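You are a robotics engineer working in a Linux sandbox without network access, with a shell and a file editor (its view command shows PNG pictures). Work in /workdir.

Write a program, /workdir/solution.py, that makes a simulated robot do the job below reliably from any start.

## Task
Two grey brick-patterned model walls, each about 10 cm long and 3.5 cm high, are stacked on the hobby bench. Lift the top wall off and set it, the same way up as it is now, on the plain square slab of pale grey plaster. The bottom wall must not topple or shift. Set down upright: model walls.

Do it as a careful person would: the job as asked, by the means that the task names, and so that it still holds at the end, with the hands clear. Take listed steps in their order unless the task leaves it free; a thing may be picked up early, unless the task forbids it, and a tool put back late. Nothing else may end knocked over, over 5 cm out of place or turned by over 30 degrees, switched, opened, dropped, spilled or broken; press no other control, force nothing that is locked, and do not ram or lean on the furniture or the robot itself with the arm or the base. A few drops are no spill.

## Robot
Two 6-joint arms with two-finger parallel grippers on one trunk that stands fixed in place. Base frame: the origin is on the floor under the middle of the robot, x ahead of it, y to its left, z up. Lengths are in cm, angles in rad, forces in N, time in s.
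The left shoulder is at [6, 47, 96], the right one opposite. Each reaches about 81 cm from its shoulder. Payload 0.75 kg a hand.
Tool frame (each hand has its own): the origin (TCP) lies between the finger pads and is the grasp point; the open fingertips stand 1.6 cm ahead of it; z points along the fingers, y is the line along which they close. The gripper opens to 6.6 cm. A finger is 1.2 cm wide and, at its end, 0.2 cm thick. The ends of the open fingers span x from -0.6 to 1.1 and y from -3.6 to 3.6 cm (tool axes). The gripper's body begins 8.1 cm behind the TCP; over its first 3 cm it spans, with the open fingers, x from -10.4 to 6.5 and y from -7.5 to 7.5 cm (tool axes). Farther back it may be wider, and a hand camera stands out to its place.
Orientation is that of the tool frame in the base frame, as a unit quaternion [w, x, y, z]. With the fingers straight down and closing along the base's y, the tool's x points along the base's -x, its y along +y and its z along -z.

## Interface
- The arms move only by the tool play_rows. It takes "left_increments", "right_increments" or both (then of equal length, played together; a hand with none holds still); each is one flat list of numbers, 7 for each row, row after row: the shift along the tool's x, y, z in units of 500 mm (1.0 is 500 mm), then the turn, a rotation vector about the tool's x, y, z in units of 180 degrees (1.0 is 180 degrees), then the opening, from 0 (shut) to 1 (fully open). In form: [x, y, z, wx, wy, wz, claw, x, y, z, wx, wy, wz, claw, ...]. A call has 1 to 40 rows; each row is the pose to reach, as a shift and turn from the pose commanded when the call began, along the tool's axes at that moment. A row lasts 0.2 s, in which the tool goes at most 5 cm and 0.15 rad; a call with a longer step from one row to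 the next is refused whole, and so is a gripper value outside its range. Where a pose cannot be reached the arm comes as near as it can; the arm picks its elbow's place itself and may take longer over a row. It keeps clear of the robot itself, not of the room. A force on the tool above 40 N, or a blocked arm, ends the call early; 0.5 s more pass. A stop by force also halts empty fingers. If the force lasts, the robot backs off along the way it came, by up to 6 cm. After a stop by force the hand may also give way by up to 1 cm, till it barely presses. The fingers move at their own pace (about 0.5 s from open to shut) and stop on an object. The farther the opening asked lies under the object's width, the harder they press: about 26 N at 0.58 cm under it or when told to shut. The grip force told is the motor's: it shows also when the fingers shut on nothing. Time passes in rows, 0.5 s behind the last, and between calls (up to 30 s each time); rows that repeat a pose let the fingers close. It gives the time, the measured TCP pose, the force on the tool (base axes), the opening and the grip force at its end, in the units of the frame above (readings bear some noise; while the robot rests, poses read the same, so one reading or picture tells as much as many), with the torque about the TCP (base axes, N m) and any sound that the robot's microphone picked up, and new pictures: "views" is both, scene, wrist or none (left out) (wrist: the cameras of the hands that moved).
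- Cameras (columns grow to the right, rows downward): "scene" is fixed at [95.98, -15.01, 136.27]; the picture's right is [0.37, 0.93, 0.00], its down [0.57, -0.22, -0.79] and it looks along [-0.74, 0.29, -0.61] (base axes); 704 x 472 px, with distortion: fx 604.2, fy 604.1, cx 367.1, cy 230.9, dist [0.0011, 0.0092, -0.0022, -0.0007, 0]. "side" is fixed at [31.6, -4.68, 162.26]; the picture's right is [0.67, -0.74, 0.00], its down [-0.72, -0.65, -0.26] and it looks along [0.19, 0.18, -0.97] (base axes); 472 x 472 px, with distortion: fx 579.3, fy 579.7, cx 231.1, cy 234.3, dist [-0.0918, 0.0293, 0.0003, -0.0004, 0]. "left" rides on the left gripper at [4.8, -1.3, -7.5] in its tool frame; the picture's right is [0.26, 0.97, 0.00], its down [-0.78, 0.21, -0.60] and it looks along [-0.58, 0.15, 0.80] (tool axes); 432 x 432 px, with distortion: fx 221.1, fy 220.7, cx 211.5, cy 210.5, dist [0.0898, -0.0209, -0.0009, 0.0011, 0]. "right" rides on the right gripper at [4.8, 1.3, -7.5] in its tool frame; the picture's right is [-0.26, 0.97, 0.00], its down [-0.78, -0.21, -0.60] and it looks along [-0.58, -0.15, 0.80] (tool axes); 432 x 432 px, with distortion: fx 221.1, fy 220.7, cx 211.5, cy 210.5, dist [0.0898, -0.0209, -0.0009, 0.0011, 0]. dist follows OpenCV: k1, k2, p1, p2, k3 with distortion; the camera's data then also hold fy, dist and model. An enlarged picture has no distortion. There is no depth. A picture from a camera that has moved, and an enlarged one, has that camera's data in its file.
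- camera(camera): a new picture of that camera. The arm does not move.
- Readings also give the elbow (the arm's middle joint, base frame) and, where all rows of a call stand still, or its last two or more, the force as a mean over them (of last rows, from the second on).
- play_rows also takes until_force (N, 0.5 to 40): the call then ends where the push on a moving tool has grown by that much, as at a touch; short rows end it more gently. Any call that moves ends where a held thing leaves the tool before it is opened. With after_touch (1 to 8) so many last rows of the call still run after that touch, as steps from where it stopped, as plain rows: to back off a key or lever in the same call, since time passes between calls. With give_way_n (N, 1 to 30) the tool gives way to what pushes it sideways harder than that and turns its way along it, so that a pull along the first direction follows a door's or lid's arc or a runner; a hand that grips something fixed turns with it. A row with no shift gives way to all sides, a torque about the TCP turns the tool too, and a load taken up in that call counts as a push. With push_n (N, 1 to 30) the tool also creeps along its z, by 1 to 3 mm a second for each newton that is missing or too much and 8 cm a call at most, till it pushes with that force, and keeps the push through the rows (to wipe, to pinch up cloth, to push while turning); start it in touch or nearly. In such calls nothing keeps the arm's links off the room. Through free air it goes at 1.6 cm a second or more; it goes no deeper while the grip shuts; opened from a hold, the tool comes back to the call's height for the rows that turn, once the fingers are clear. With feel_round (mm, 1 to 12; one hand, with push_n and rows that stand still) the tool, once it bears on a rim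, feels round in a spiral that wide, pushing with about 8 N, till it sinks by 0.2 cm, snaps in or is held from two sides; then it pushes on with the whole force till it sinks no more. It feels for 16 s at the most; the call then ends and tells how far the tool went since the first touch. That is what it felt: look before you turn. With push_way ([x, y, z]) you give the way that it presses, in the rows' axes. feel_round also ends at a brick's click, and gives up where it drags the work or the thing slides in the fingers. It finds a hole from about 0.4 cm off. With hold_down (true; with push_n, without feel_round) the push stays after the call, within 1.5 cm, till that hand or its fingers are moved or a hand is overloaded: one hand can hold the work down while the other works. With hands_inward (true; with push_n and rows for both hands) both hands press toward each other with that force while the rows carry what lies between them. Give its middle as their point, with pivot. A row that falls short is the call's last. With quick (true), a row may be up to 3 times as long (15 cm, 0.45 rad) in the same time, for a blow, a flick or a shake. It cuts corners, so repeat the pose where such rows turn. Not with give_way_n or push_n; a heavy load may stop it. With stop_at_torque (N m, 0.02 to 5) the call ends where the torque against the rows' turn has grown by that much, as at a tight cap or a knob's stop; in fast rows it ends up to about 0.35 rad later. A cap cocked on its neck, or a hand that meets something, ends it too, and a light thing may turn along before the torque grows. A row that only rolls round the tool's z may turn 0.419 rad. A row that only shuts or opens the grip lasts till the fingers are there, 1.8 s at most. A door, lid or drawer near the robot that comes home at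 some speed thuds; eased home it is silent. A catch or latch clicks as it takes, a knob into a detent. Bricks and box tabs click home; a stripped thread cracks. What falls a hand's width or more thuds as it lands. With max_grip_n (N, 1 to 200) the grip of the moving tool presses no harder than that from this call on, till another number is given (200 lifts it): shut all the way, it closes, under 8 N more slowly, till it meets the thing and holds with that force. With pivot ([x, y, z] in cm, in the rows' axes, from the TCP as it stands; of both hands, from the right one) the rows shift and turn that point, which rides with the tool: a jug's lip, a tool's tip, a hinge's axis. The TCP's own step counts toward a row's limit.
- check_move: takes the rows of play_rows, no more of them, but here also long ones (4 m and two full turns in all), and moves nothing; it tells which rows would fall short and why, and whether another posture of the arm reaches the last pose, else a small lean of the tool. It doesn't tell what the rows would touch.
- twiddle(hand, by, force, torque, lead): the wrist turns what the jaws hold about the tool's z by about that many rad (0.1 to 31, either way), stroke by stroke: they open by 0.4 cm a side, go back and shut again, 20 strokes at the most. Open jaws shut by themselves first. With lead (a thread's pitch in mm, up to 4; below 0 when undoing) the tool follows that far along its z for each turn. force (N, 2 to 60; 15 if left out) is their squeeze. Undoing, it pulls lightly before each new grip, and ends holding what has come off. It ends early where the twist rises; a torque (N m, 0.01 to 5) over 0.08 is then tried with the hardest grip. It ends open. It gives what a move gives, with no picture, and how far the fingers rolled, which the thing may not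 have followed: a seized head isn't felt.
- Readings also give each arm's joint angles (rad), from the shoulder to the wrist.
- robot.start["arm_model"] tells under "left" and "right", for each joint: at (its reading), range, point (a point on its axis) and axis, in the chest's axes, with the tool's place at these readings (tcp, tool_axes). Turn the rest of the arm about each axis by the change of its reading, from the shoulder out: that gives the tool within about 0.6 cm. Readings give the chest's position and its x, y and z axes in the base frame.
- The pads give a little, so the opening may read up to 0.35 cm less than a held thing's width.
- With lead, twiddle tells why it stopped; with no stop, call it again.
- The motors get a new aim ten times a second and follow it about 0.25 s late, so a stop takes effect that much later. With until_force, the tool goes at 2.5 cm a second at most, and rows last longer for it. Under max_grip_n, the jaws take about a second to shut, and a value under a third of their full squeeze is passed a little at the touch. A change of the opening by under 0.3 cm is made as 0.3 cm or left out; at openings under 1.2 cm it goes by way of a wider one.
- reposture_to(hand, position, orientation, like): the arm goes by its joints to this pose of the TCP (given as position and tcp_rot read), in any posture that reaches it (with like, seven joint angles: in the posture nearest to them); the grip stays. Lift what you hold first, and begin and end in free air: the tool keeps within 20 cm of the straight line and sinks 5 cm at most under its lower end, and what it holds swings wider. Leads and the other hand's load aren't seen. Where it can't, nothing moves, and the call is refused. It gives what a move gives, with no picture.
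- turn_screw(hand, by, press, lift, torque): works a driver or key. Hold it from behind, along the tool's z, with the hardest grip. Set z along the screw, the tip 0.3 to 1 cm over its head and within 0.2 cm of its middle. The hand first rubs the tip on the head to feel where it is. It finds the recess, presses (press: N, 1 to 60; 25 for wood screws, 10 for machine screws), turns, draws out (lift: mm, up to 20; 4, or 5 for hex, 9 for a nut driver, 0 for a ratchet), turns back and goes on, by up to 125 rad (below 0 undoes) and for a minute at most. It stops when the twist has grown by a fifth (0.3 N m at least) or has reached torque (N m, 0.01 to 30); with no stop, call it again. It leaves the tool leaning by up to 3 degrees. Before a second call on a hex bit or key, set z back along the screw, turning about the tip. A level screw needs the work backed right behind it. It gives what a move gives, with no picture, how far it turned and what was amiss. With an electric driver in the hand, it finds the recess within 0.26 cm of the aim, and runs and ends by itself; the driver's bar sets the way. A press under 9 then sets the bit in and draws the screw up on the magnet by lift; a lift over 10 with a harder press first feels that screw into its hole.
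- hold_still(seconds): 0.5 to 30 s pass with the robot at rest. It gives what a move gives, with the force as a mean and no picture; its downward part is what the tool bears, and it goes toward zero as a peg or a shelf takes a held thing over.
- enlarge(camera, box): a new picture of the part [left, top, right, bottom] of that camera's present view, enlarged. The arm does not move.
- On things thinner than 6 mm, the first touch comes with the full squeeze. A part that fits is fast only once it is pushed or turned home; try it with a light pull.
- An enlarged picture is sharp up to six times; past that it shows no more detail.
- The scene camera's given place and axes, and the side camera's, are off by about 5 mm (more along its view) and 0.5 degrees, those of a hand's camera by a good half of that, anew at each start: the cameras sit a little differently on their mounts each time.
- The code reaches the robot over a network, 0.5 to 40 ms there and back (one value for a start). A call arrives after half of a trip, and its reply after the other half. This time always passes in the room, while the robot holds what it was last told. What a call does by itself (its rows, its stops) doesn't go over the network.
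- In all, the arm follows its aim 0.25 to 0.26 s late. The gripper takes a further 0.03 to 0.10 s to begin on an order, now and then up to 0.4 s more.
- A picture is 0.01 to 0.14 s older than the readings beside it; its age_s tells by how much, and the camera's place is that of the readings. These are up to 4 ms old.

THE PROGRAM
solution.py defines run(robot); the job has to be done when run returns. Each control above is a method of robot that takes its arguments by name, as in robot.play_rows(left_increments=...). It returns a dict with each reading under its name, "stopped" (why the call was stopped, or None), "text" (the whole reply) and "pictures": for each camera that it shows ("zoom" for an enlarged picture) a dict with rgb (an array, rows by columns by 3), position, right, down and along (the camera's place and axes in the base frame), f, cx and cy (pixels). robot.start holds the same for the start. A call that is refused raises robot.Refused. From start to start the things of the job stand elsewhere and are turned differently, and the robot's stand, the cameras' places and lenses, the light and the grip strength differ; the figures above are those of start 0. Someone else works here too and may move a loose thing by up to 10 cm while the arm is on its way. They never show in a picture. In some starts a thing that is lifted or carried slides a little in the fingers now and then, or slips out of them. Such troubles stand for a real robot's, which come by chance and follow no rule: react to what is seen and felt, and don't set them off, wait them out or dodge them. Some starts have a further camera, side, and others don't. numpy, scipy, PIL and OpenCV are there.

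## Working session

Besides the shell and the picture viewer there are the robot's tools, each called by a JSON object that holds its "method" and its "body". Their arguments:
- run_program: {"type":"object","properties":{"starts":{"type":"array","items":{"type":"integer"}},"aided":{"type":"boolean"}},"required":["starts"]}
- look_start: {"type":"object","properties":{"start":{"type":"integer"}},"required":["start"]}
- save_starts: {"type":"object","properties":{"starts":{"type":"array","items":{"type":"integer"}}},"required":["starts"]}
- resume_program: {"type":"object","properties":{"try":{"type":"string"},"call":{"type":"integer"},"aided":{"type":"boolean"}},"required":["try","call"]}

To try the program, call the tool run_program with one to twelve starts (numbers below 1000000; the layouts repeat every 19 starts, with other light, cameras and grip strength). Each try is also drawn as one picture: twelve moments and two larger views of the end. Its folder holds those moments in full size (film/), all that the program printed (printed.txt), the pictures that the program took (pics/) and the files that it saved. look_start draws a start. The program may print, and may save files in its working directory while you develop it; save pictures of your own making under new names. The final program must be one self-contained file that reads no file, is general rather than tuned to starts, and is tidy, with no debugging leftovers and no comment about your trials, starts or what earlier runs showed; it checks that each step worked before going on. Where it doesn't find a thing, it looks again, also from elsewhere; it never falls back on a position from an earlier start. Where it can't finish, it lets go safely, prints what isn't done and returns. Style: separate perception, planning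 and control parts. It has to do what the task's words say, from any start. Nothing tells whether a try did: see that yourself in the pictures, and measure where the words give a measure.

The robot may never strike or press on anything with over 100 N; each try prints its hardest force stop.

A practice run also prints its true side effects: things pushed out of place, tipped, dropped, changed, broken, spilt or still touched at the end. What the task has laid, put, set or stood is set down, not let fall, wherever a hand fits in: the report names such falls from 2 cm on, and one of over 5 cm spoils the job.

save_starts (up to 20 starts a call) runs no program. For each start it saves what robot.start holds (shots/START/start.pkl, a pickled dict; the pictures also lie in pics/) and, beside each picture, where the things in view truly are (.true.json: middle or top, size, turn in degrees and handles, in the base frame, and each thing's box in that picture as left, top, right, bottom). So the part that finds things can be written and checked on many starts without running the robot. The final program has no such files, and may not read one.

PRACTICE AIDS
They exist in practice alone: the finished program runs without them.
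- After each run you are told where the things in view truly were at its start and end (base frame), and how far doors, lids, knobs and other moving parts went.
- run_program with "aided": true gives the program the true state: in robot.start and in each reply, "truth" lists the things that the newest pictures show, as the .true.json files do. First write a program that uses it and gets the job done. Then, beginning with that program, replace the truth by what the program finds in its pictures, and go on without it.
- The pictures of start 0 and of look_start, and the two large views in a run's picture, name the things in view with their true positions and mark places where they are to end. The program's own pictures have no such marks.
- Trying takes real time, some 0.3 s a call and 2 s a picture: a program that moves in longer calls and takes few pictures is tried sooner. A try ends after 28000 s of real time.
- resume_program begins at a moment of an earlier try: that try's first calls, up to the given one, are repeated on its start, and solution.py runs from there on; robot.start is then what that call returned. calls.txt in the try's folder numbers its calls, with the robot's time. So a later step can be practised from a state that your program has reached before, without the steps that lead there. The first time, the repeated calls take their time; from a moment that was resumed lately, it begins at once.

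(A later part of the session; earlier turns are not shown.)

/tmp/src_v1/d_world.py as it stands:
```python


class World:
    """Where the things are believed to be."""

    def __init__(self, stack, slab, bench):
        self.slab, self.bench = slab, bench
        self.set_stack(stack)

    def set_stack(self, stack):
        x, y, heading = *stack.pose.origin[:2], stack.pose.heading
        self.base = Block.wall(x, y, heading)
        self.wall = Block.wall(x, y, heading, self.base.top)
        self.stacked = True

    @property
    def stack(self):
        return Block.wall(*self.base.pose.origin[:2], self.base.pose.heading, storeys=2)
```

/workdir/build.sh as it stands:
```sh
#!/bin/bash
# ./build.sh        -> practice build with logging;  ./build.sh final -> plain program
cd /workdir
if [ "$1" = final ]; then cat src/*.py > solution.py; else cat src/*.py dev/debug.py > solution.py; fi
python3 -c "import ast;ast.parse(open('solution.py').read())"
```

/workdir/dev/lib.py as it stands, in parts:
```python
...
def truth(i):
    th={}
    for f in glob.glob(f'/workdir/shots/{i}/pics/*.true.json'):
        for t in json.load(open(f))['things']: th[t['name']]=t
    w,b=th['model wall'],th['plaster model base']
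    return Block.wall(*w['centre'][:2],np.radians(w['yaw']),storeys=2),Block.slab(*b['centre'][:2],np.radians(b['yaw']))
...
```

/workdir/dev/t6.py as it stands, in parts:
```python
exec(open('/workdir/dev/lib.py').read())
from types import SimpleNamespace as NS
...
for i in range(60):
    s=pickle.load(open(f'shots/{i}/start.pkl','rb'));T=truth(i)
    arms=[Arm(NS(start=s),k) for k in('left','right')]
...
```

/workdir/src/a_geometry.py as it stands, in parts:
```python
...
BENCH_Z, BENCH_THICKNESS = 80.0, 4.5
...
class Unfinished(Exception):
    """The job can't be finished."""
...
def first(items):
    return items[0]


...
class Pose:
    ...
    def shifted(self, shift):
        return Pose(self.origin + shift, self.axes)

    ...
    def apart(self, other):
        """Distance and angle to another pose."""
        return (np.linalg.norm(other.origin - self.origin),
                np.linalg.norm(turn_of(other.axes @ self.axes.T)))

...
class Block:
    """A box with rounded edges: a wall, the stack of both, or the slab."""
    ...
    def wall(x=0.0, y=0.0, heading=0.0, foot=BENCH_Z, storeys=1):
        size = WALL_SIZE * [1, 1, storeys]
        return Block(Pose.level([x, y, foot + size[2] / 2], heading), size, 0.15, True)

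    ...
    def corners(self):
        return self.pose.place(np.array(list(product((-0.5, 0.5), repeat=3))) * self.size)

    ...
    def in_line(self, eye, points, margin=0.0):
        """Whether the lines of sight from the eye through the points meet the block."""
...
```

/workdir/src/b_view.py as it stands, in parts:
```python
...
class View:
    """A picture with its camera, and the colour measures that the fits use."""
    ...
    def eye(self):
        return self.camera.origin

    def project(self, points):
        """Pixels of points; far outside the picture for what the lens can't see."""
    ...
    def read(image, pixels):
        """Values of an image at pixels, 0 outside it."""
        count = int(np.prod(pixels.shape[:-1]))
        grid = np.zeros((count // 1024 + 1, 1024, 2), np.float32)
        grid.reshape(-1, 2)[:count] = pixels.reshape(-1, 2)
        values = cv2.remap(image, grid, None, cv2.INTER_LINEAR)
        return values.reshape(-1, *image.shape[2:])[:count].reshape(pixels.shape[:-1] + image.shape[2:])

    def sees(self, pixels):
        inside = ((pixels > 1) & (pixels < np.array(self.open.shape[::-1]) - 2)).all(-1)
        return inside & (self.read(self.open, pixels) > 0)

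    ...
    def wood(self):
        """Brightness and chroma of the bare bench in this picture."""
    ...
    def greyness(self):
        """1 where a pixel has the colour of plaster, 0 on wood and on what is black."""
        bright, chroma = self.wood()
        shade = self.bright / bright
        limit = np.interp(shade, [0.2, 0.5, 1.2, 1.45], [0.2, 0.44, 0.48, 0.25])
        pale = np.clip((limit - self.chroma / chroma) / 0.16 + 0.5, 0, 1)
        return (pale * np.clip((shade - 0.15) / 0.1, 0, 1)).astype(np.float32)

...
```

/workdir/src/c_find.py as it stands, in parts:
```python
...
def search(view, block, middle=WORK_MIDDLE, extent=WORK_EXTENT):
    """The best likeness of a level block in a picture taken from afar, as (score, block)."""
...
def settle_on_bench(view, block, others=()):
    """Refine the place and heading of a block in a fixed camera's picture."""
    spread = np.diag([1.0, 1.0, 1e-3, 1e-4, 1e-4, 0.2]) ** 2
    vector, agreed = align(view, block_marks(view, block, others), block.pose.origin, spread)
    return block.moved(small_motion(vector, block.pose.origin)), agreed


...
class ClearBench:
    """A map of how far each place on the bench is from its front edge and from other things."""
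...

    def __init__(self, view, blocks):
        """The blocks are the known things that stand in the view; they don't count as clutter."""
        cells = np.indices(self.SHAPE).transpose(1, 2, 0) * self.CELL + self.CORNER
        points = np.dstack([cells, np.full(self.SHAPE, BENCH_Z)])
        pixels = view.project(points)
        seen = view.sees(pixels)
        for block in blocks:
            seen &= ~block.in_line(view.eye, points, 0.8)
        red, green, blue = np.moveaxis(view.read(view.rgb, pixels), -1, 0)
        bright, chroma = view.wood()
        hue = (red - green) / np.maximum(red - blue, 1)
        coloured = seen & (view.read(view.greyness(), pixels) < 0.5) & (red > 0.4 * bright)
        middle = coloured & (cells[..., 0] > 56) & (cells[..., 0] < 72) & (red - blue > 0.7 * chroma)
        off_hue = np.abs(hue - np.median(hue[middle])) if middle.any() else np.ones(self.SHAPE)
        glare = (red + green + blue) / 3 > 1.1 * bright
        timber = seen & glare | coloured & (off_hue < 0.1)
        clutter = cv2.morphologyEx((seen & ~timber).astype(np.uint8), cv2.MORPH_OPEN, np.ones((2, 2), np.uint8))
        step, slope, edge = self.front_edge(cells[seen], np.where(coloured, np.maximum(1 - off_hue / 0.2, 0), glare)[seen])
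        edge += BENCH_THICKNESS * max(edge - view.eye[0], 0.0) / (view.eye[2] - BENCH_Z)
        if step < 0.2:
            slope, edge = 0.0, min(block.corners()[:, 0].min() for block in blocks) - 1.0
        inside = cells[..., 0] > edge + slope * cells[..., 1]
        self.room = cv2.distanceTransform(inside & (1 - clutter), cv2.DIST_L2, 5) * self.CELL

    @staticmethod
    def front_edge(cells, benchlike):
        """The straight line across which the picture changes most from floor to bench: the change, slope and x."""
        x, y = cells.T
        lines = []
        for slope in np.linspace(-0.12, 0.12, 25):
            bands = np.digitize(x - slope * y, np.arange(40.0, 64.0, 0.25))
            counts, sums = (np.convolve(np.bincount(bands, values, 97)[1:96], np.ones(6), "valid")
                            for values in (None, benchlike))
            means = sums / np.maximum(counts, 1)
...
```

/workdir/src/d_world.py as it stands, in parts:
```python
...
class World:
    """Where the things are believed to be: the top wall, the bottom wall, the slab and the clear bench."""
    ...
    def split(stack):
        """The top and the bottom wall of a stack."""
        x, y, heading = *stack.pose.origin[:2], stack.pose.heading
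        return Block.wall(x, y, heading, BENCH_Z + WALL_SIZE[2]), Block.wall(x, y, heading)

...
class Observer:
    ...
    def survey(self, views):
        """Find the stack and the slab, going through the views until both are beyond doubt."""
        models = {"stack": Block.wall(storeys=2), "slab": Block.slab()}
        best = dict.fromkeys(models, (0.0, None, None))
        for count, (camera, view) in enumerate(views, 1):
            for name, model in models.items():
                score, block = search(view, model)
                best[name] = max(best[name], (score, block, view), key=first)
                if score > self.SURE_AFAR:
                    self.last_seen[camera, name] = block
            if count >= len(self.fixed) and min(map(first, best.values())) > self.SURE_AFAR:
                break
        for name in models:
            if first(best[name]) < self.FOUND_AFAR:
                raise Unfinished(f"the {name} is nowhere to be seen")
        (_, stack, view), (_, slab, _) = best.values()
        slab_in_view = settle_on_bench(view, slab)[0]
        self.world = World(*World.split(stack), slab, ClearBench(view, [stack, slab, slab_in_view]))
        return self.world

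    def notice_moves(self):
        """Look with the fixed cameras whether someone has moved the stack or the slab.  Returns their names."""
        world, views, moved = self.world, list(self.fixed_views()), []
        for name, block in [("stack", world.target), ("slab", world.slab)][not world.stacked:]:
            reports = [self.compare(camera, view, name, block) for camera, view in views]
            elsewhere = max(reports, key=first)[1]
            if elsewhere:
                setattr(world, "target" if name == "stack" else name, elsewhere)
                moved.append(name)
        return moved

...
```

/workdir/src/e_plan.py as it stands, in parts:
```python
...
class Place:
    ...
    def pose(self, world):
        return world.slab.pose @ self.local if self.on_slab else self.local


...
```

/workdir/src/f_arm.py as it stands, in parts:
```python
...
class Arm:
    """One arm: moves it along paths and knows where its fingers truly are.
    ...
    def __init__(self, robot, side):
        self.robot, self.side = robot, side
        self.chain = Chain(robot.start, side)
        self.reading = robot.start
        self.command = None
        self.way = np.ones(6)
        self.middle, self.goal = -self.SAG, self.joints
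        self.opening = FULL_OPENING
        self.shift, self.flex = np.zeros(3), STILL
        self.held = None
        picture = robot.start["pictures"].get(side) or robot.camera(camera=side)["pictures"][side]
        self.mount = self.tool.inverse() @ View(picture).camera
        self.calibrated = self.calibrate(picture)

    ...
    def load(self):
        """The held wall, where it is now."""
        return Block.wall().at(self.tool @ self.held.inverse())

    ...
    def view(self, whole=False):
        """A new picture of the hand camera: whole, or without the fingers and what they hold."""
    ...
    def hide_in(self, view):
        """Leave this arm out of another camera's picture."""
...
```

```bash
cd /workdir; cat runs/012_start54/trace.txt; cat runs/012_start54/calls.txt; ls runs/012_start54/pics; cat runs/012_start23/trace.txt | grep -vE "evidence|search" | cut -c1-190 | head -70
```

```text
   truth [([63.1, 10.0, 85.4], -90.0, 0), ([64.7, -19.4, 80.9], -159.0, 0), ([63.1, 10.0, 81.8], -90.0, 0)]
   search [10.   2.2  7.2] 0.36 [ 64.97 -20.11  83.6 ]
   search [9.  9.  1.8] 1.00 [ 65.41 -19.41  80.9 ]
   truth [([63.1, 10.0, 85.4], -90.0, 0), ([64.7, -19.4, 80.9], -159.0, 0), ([63.1, 10.0, 81.8], -90.0, 0)]
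   search [10.   2.2  7.2] 0.98 [63.35  9.75 83.6 ]
   search [9.  9.  1.8] 0.96 [ 64.95 -19.55  80.9 ]
Not done: the top wall does not stand on the slab, since no arm can bring the wall to the slab.
1 0.1 s camera
2 0.7 s camera
000_left.json
000_left.png
000_right.json
000_right.png
000_scene.json
000_scene.png
000_side.json
000_side.png
001_scene.json
001_scene.png
002_side.json
002_side.png
   truth [([58.0, 7.0, 85.4], -90.0, 0), ([65.1, -11.2, 80.9], -129.0, 0), ([58.0, 7.0, 81.8], -90.0, 0)]
   truth [([58.0, 7.0, 85.4], -90.0, 0), ([65.1, -11.2, 80.9], -129.0, 0), ([58.0, 7.0, 81.8], -90.0, 0)]
  grasp left far False tilt 48 off 0.0 skew 0
  t=2.6 sync right moved [ 0.    0.03 -0.09] None
  t=6.9 right rows 17 at [ 32.85 -42.1  106.13] err [-0.15 -0.1   0.13] dq [ -1 -12   6  -2  -4  -3] way [-1 -1  1 -1  1 -1] mid [ 1 -6 -5  1 -2  2] slack 19.9 F [10.3, 2.4, 2.0] w 6.6 
  t=7.7 sync left moved [ 0.03 -0.03 -0.03] None
  t=13.8 left rows 26 at [57.26 18.47 93.27] err [-0.09  0.11 -0.94] dq [  1  11   4 -11  -3   9] way [ 1  1 -1  1 -1 -1] mid [ -1 -24  -3   9  -3  -7] slack 6.2 F [-18.1, 6.4, 0.7] w 6.6 
   truth [([58.0, 7.0, 85.4], -90.0, 0), ([65.1, -11.2, 80.9], -129.0, 0), ([58.0, 7.0, 81.8], -90.0, 0)]
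   truth [([58.0, 7.0, 85.4], -90.0, 0), ([65.1, -11.2, 80.9], -129.0, 0), ([58.0, 7.0, 81.8], -90.0, 0)]
   truth [([58.0, 7.0, 85.4], -90.0, 0), ([65.1, -11.2, 80.9], -129.0, 0), ([58.0, 7.0, 81.8], -90.0, 0)]
   measure#1 stack shift [ 1.3  -0.51  2.01] turn [-3.67  0.1   0.28] agreed 0.98
   measure#2 stack shift [-0.38  2.59  1.93] turn [-3.26  0.31  0.22] agreed 0.98
   measure#3 stack shift [-1.2   0.08  0.06] turn [-0.19  1.23 14.4 ] agreed 0.45
   measure#4 stack shift [-0.69 -0.04  0.3 ] turn [-0.42  1.19  1.76] agreed 0.42
   measure#5 stack shift [-0.77 -0.71  0.88] turn [ -1.23  -0.14 -12.19] agreed 0.37
  grasp left far False tilt 45 off 0.0 skew 0
  t=19.3 left rows 7 at [57.37 11.36 89.49] err [-0.01  0.04 -0.25] dq [ -1   5  -2  -1   2 -10] way [ 1  1 -1 -1 -1  1] mid [  0 -27  -1   9  -5   1] slack 3.5 F [-22.2, 10.2, 0.6] w 6.6 
   truth [([58.0, 7.0, 85.4], -90.0, 0), ([65.1, -11.2, 80.9], -129.0, 0), ([58.0, 7.0, 81.8], -90.0, 0)]
   measure#6 stack shift [-0.04  0.07  0.04] turn [-0.27  0.52 -0.38] agreed 0.98
   measure#7 stack shift [-0.34  1.17  0.04] turn [-0.27  0.53 -0.37] agreed 0.99
   measure#8 stack shift [-0.25  0.78 -1.27] turn [3.44 0.65 0.7 ] agreed 0.49
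   measure#9 stack shift [-1.08  0.57  0.32] turn [ 0.87  2.5  11.62] agreed 0.37
   measure#10 stack shift [-0.17  1.11 -1.76] turn [3.91 0.5  1.27] agreed 0.39
  grasp left far False tilt 48 off 0.0 skew 0
  t=23.4 left rows 2 at [57.4  11.45 89.46] err [-0.   -0.01 -0.24] dq [ 1  6 -5 -4  2  7] way [-1  1  1  1  1 -1] mid [ -1 -32   2  12  -6  -4] slack 3.8 F [3.3, -1.8, 4.4] w 6.6 
  t=25.5 left rows 6 at [57.45  8.57 86.22] err [0.03 0.13 0.01] dq [-3 -4 11 10 -4 -7] way [ 1  1 -1  1 -1  1] mid [  2 -29  -6   5  -3   2] slack 3.0 F [-22.3, 9.7, 2.6] w 6.6 
   truth [([58.0, 7.0, 85.4], -90.0, 0), ([65.1, -11.2, 80.9], -129.0, 0), ([58.0, 7.0, 81.8], -90.0, 0)]
   measure#11 stack shift [ 0.13  0.01 -0.07] turn [0.05 0.1  0.12] agreed 0.94
  t=27.0 left rows 1 at [57.36  8.41 86.19] err [-0.2  -0.05 -0.01] dq [  2  -9  20   8  -8 -10] way [ 1  1 -1 -1  1  1] mid [  0 -22 -21  -1   3  10] slack 2.9 F [-23.1, 11.1, 2.1] w 6.6 
  t=28.1 left rows 1 at [57.66  8.34 86.2 ] err [ 0.1  -0.13 -0.01] dq [  2   7 -14  -4   2   6] way [ 1  1 -1 -1  1  1] mid [  0 -27 -11   2   2   5] slack 2.9 F [-26.0, 12.0, 1.8] w 6.6 
  t=29.2 left rows 1 at [57.42  8.56 85.89] err [-0.12  0.09 -0.32] dq [ 0  7 -7 -8 11  7] way [-1 -1  1  1  1 -1] mid [  0 -32  -6   8  -5   1] slack 2.9 F [27.3, -12.1, -4.8] w 6.6 
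  t=30.5 grip 3.2: width 3.19 force 0.1 at [57.36  8.58 85.83]
  t=31.8 grip 0.0: width 2.11 force 24.0 at [57.41  8.55 85.86]
  t=33.8 left rows 5 at [57.6   8.51 88.29] err [ 0.18 -0.03  0.13] dq [  0  -3   3   3 -11  -4] way [-1 -1 -1 -1  1  1] mid [  0 -30  -7   5   3   4] slack 2.7 F [0.8, -1.0, -8.6] w 2.11 
   truth [([58.1, 6.9, 87.8], -90.0, 1), ([65.1, -11.2, 80.9], -129.0, 0), ([58.0, 7.0, 81.8], -90.0, 0)]
   measure#12 wall shift [-0.13 -0.03  0.04] turn [-0.05 -0.44  0.7 ] agreed 0.88
   truth [([58.1, 6.9, 87.9], -90.0, 1), ([65.1, -11.2, 80.9], -129.0, 0), ([58.0, 7.0, 81.8], -90.0, 0)]
   truth [([58.1, 6.9, 87.9], -90.0, 1), ([65.1, -11.2, 80.9], -129.0, 0), ([58.0, 7.0, 81.8], -90.0, 0)]
  place 20.392654183466906 False [52.  -6.  81.8] -75.0
  t=39.1 left rows 18 at [51.64 -5.19 85.22] err [-0.09 -0.16  0.49] dq [  2  -4  -9 -10   9  11] way [ 1  1 -1 -1 -1  1] mid [ -1 -27  -1  13  -4  -4] slack 3.6 F [-19.0, 15.1, 3.5] w 2.11 
   truth [([52.2, -6.8, 83.0], -77.0, 7), ([65.1, -11.2, 80.9], -129.0, 0), ([58.0, 7.0, 81.8], -90.0, 0)]
   measure#13 wall shift [-0.09  0.04 -2.12] turn [ 8.21  3.06 -0.92] agreed 0.89
   truth [([52.2, -6.8, 83.0], -77.0, 7), ([65.1, -11.2, 80.9], -129.0, 0), ([58.0, 7.0, 81.8], -90.0, 0)]
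   truth [([52.2, -6.8, 83.0], -77.0, 7), ([65.1, -11.2, 80.9], -129.0, 0), ([58.0, 7.0, 81.8], -90.0, 0)]
  t=41.1 left rows 3 at [51.72 -4.62 85.38] err [ 0.05  0.1  -0.3 ] dq [-2  4  3 13  0 -4] way [-1 -1  1  1 -1 -1] mid [  0 -30  -3   4  -4  -1] slack 5.7 F [17.3, -13.8, -9.4] w 2.11 
   truth [([51.9, -6.6, 83.2], -77.0, 2), ([65.1, -11.2, 80.9], -129.0, 0), ([58.0, 7.0, 81.8], -90.0, 0)]
   measure#14 wall shift [-0.03 -0.01 -0.  ] turn [-0.08  0.26 -0.44] agreed 0.93
  t=42.5 left rows 1 at [51.81 -4.58 85.19] err [0.13 0.14 0.01] dq [-2 -2  5  6 -5 -4] way [ 1 -1  1  1 -1 -1] mid [  2 -30  -7  -1   0   1] slack 5.8 F [19.2, -14.2, -9.9] w 2.11 
  t=43.6 left rows 1 at [51.75 -4.78 85.1 ] err [ 0.05 -0.06  0.32] dq [ 2 -6  0 -7 -7  3] way [ 1  1 -1  1 -1 -1] mid [  2 -30  -7  -1   0   1] slack 5.8 F [-15.1, 13.9, 5.9] w 2.11 
  t=44.8 left rows 1 at [51.77 -4.83 85.06] err [ 0.08 -0.12  0.58] dq [ 2 -8 -2 -6 -5  3] way [ 1  1 -1  1 -1 -1] mid [  2 -30  -7  -1   0   1] slack 5.8 F [-8.2, 8.1, 5.6] w 2.11 
leg: left far False tilt 48 off 0.0 skew 0 | slid 1.6 cm 8 deg
  t=47.0 grip 3.0: width 3.01 force 0.1 at [51.83 -4.83 85.18]
  t=48.3 grip 6.6: width 6.6 force 0.0 at [51.81 -4.78 85.1 ]
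  t=50.6 left rows 7 at [50.83 -1.96 88.9 ] err [-0.14 -0.07 -0.2 ] dq [ 2  2  1 -3  0  4] way [-1 -1  1 -1  1  1] mid [  0 -31  -8   1   0  -1] slack 8.1 F [15.7, -13.9, -7.3] w 6.6 
  t=53.1 left rows 8 at [48.89  4.65 94.11] err [-0.01 -0.12  0.21] dq [ 1 -1 -4  0  1 -1] way [-1 -1  1 -1  1 -1] mid [ -1 -30  -5   1  -1  -1] slack 12.8 F [14.9, -11.4, -4.7] w 6.6 
   truth [([51.6, -6.9, 81.8], -82.0, 0), ([65.1, -11.2, 80.9], -129.0, 0), ([58.0, 7.0, 81.8], -90.0, 0)]
   measure#15 wall shift [-0.24  0.02 -0.27] turn [ 1.21  1.02 -4.76] agreed 0.97
  grasp right far True tilt 42 off 0.0 skew -12
  t=55.4 left rows 1 at [48.8   5.02 95.13] err [0.03 0.01 0.13] dq [-1 -1 -2 -2  2 -1] way [-1 -1  1 -1  1  1] mid [  0 -29  -3   3  -3   0] slack 12.9 F [14.0, -10.1, -6.7] w 6.6 
  t=60.8 left rows 20 at [ 32.69  41.91 106.6 ] err [-0.33 -0.09  0.62] dq [  3 -23   2   1   1   2] way [-1 -1  1 -1  1  1] mid [ -3 -12  -5   2  -3  -1] slack 18.6 F [12.6, -2.6, 3.0] w 6.
  t=66.7 right rows 25 at [ 52.89 -16.92  89.41] err [-0.06 -0.08 -1.29] dq [ 1 24 -5 -8  1  6] way [ 1  1 -1  1 -1 -1] mid [  0 -24  -1   7  -3  -2] slack 8.3 F [-12.0, -5.2, 2.2] w 6.6 
   truth [([51.6, -6.9, 81.8], -82.0, 0), ([65.1, -11.2, 80.9], -129.0, 0), ([58.0, 7.0, 81.8], -90.0, 0)]
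   truth [([51.6, -6.9, 81.8], -82.0, 0), ([65.1, -11.2, 80.9], -129.0, 0), ([58.0, 7.0, 81.8], -90.0, 0)]
   truth [([51.6, -6.9, 81.8], -82.0, 0), ([65.1, -11.2, 80.9], -129.0, 0), ([58.0, 7.0, 81.8], -90.0, 0)]
   measure#16 wall shift [-2.99 -1.17 -1.03] turn [-2.93  0.58 -2.65] agreed 1.00
  grasp right far True tilt 39 off 0.0 skew 0
  t=69.6 right rows 7 at [53.31 -9.61 85.84] err [-0.17  0.09 -0.4 ] dq [ 4  2  8  0 -9  0] way [ 1  1 -1 -1  1  1] mid [ -2 -26  -7   7   4  -2] slack 6.3 F [-19.6, -11.4, 1.7] w 6.6 
   truth [([51.6, -6.9, 81.8], -82.0, 0), ([65.1, -11.2, 80.9], -129.0, 0), ([58.0, 7.0, 81.8], -90.0, 0)]
   measure#17 wall shift [0.34 0.3  0.14] turn [ 0.56 -0.77 -0.4 ] agreed 0.97
  grasp right far True tilt 39 off 0.0 skew 0
```

```bash
cd /workdir && cat > dev/test_map.py <<'E'
exec(open('/workdir/dev/lib.py').read())
from types import SimpleNamespace as NS
cam=sys.argv[1];ims=[]
for i in range(60):
    s=pickle.load(open(f'shots/{i}/start.pkl','rb'));v=View(s['pictures'][cam]);T=truth(i)
    for k in('left','right'): Arm(NS(start=s),k).hide_in(v)
    B=[settle_on_bench(v,t)[0] for t in T]
    m=ClearBench(v,B);im=cv2.applyColorMap(np.clip(m.room*30,0,255).astype(np.uint8),cv2.COLORMAP_HOT)
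    for t in B: cv2.polylines(im,[cv2.convexHull(((t.corners()[:,:2]-m.CORNER)/m.CELL)[:,::-1].astype(np.int32))],True,(255,0,0))
    im[24,::4]=(0,255,0);cv2.putText(im,str(i),(40,14),0,.5,(255,255,255));ims.append(im[:,40:200])
cv2.imwrite('v.png',np.vstack([np.hstack(ims[k*10:k*10+10]) for k in range(6)]))
E
python3 dev/test_map.py side; python3 -c "
import cv2,numpy as np
a=cv2.imread('v.png');b=np.zeros((400,1600,3),np.uint8)
for k,i in enumerate((54,16,35,9)): b[:,k*400:k*400+400]=cv2.resize(cv2.imread(f'shots/{i}/pics/000_side.png'),(400,400))
cv2.imwrite('v.png',np.vstack([a,b]))"
```

```text
(no output)
```

View /workdir/v.png

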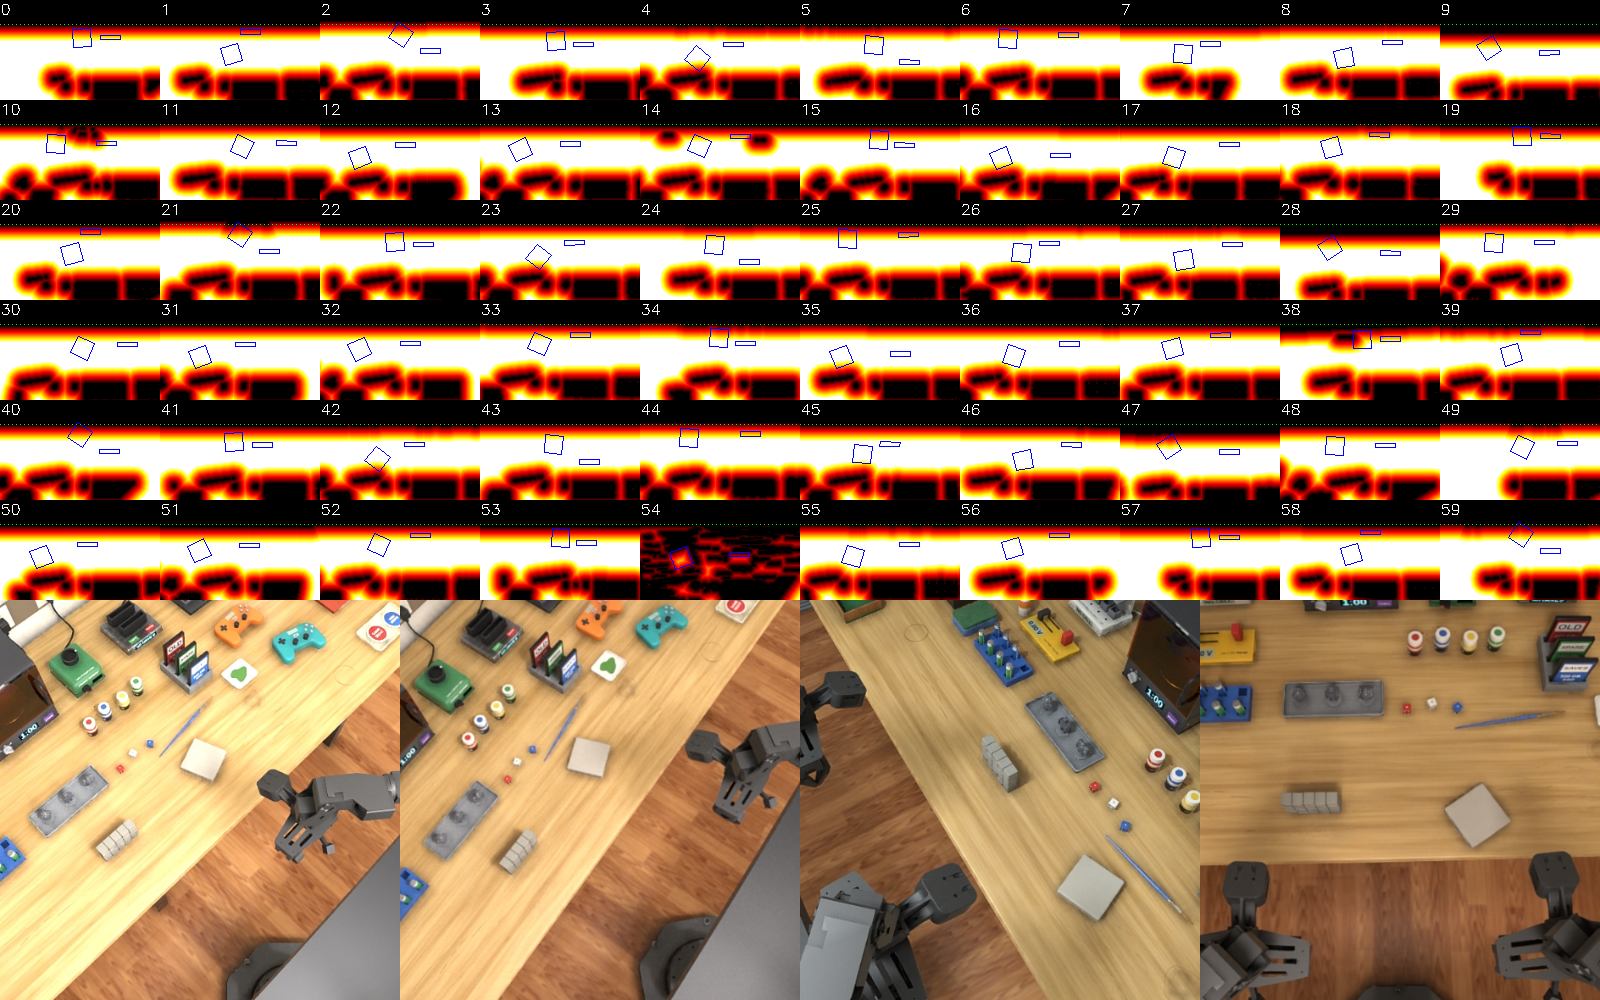

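```bash
cd /workdir && python3 - <<'E'
s=open('src/c_find.py').read()
i=s.index("        coloured = seen & ("); j=s.index("        edge += BENCH_THICKNESS")
s=s[:i]+'''        coloured = seen & (view.read(view.greyness(), pixels) < 0.5) & (red > 0.3 * bright)
        middle = coloured & (np.abs(cells[..., 0] - 64) < 8) & (red - blue > 0.7 * chroma)
        redder = hue - (np.median(hue[middle]) if middle.any() else 0.4)
        glare = (red + green + blue) / 3 > min(1.1 * bright, 225)
        clutter = seen & ~glare & ~(coloured & (np.abs(redder) < 0.35))
        clutter = cv2.morphologyEx(clutter.astype(np.uint8), cv2.MORPH_OPEN, np.ones((2, 2), np.uint8))
        step, slope, edge = self.front_edge(cells[seen], np.where(coloured, np.clip(1 - redder / 0.2, 0, 1), glare)[seen])
'''+s[j:]
open('src/c_find.py','w').write(s)
E
python3 dev/test_map.py scene; cp v.png /tmp/a.png; python3 dev/test_map.py side; python3 -c "
import cv2,numpy as np
cv2.imwrite('v.png',np.vstack([cv2.imread('/tmp/a.png'),cv2.imread('v.png')]))"
```

```text
(no output)
```

View /workdir/v.png

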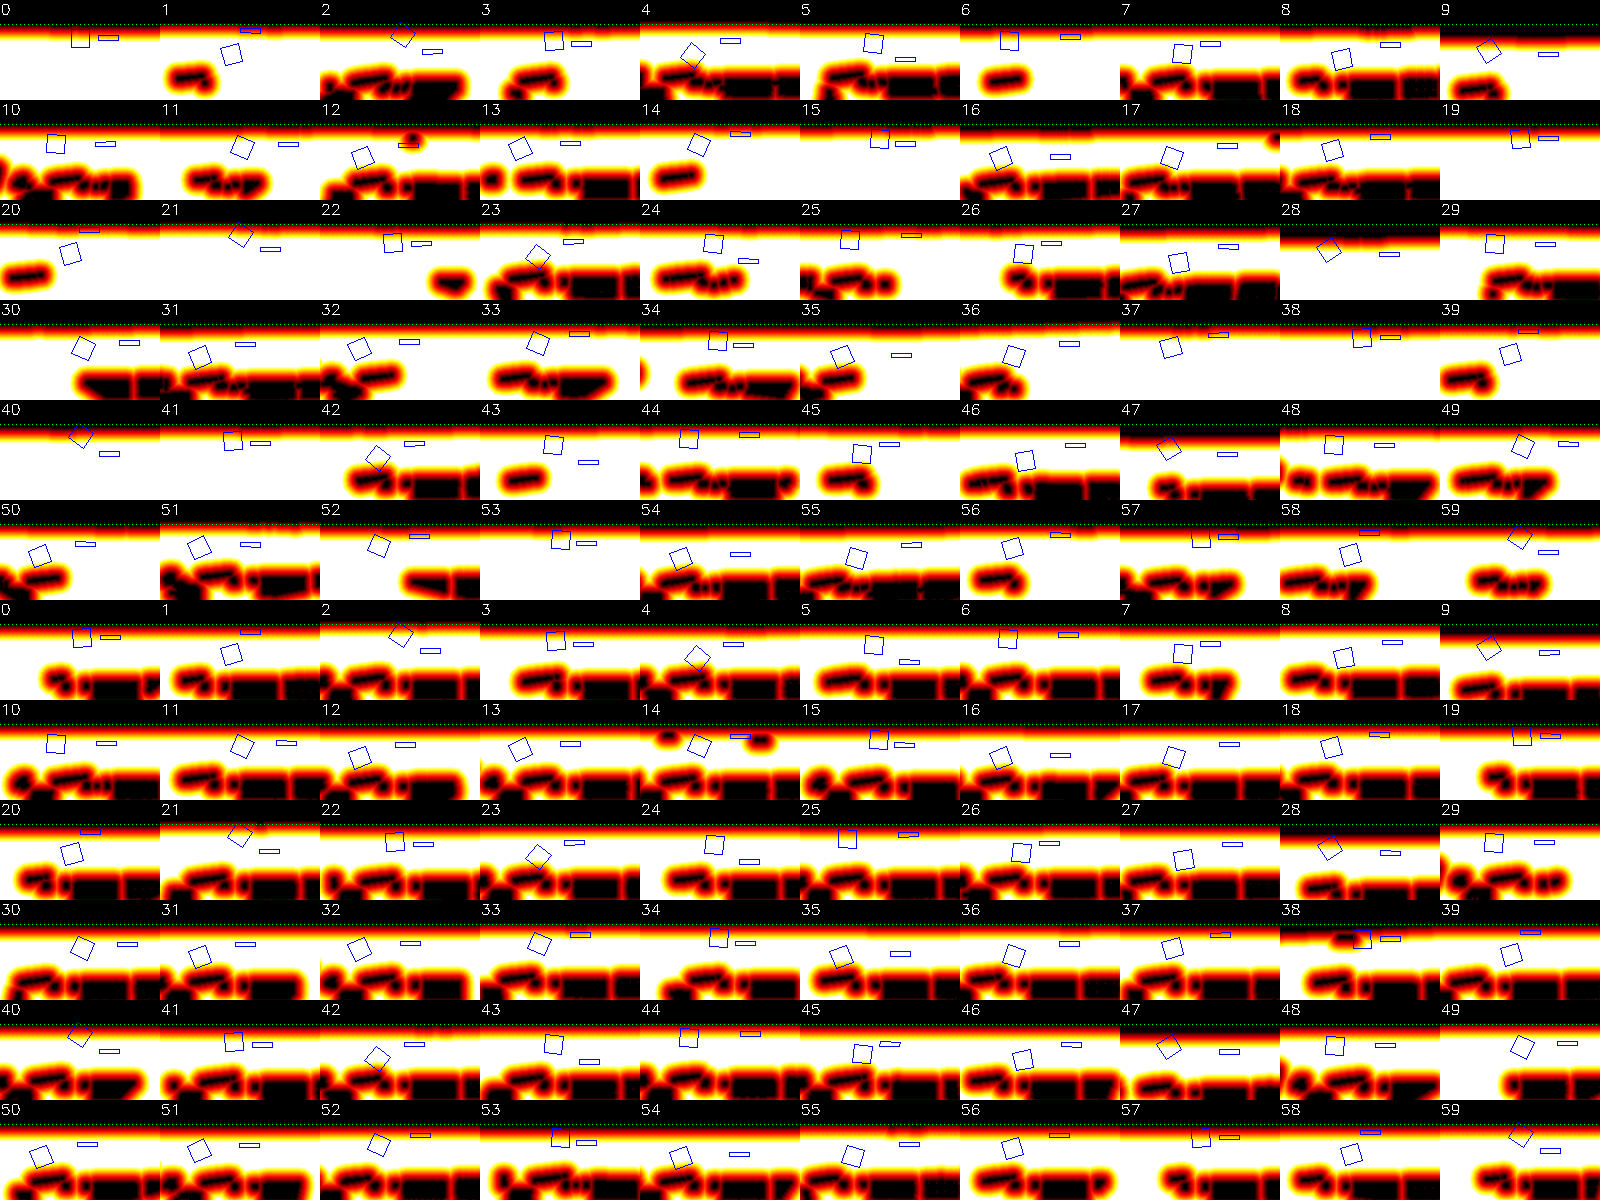

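```bash
cd /workdir && python3 - <<'E'
s=open('src/c_find.py').read()
i=s.index("    def __init__(self, view, blocks):"); j=s.index("    @staticmethod\n    def front_edge")
s=s[:i]+'''    def __init__(self, views, blocks):
        """The blocks are the known things on the bench.  What any one view shows bare is no clutter."""
        cells = np.indices(self.SHAPE).transpose(1, 2, 0) * self.CELL + self.CORNER
        points = np.dstack([cells, np.full(self.SHAPE, BENCH_Z)])
        shown, bare = np.zeros(self.SHAPE, bool), np.zeros(self.SHAPE, bool)
        edges = [(0.2, 0.0, min(block.corners()[:, 0].min() for block in blocks) - 1.0)]
        for view in views:
            seen = view.sees(view.project(points))
            for block in blocks:
                seen &= ~block.in_line(view.eye, points, 1.2)
            timber, benchlike = self.classify(view, points[seen])
            shown |= seen
            bare[seen] |= timber
            step, slope, edge = self.front_edge(cells[seen], benchlike)
            edges.append((step, slope, edge + BENCH_THICKNESS * max(edge - view.eye[0], 0) / (view.eye[2] - BENCH_Z)))
        _, slope, edge = max(edges)
        clutter = cv2.morphologyEx((shown & ~bare).astype(np.uint8), cv2.MORPH_OPEN, np.ones((2, 2), np.uint8))
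        inside = cells[..., 0] > edge + slope * cells[..., 1]
        self.room = cv2.distanceTransform(inside & (1 - clutter), cv2.DIST_L2, 5) * self.CELL

    @staticmethod
    def classify(view, points):
        """For each point, whether it looks like wood, and how much more like the bench than the redder floor."""
        pixels = view.project(points)
        red, green, blue = view.read(view.rgb, pixels).T
        bright, chroma = view.wood()
        hue = (red - green) / np.maximum(red - blue, 1)
        coloured = (view.read(view.greyness(), pixels) < 0.5) & (red > 0.3 * bright)
        middle = coloured & (np.abs(points[:, 0] - 64) < 8) & (red - blue > 0.7 * chroma)
        redder = hue - (np.median(hue[middle]) if middle.any() else 0.4)
        glare = (red + green + blue) / 3 > min(1.1 * bright, 225)
        return glare | coloured & (np.abs(redder) < 0.35), np.where(coloured, np.clip(1 - redder / 0.2, 0, 1), glare)

'''+s[j:]
open('src/c_find.py','w').write(s)
s=open('src/d_world.py').read()
i=s.index("        models = {"); j=s.index("    def notice_moves")
s=s[:i]+'''        models = {"stack": Block.wall(storeys=2), "slab": Block.slab()}
        finds = {name: [] for name in models}
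        for camera, view in views:
            for name, model in models.items():
                score, block = search(view, model)
                finds[name].append((score, block, view))
                if score > self.SURE_AFAR:
                    self.last_seen[camera, name] = block
            best = {name: max(found, key=first) for name, found in finds.items()}
            if len(finds["slab"]) >= len(self.fixed) and min(map(first, best.values())) > self.SURE_AFAR:
                break
        for name in models:
            if first(best[name]) < self.FOUND_AFAR:
                raise Unfinished(f"the {name} is nowhere to be seen")
        stack, slab = (block for _, block, _ in best.values())
        matched = []
        for score, block, view in finds["stack"]:
            if score >= self.FOUND_AFAR and block.pose.apart(stack.pose)[0] < self.CAMERA_ERROR:
                view.camera = view.camera.shifted(stack.pose.origin - block.pose.origin)
                matched.append(view)
        self.world = World(*World.split(stack), slab, ClearBench(matched, [stack, slab]))
        return self.world

'''+s[j:]
open('src/d_world.py','w').write(s)
for f in('test_map','test_plan'):
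    t=open(f'dev/{f}.py').read().replace("ClearBench(v,","ClearBench([v],");open(f'dev/{f}.py','w').write(t)
E
python3 dev/test_plan.py | cut -c1-120 | head -3; ./build.sh
```

```text
0 wall 54.7,15.0 slab [54.9  0.8] | left tilt 39 off 0.0 skew 0 slack 8.1 -> [54.9  0.8 83.6] hd -56 slack 6.1 c 1.2 0.0
1 wall 51.9,5.0 slab [62.9 -4.4] | right tilt 51 off 0.7 skew 0 slack 2.9 -> [62.9 -4.4 83.6] hd 56 slack 5.4 c 2.8 0.7s
2 wall 61.7,15.0 slab [53.5  0.2] | left tilt 45 off 0.0 skew 2 slack 2.7 -> [53.5  0.2 83.6] hd -68 slack 7.3 c 0.9 0.0
```

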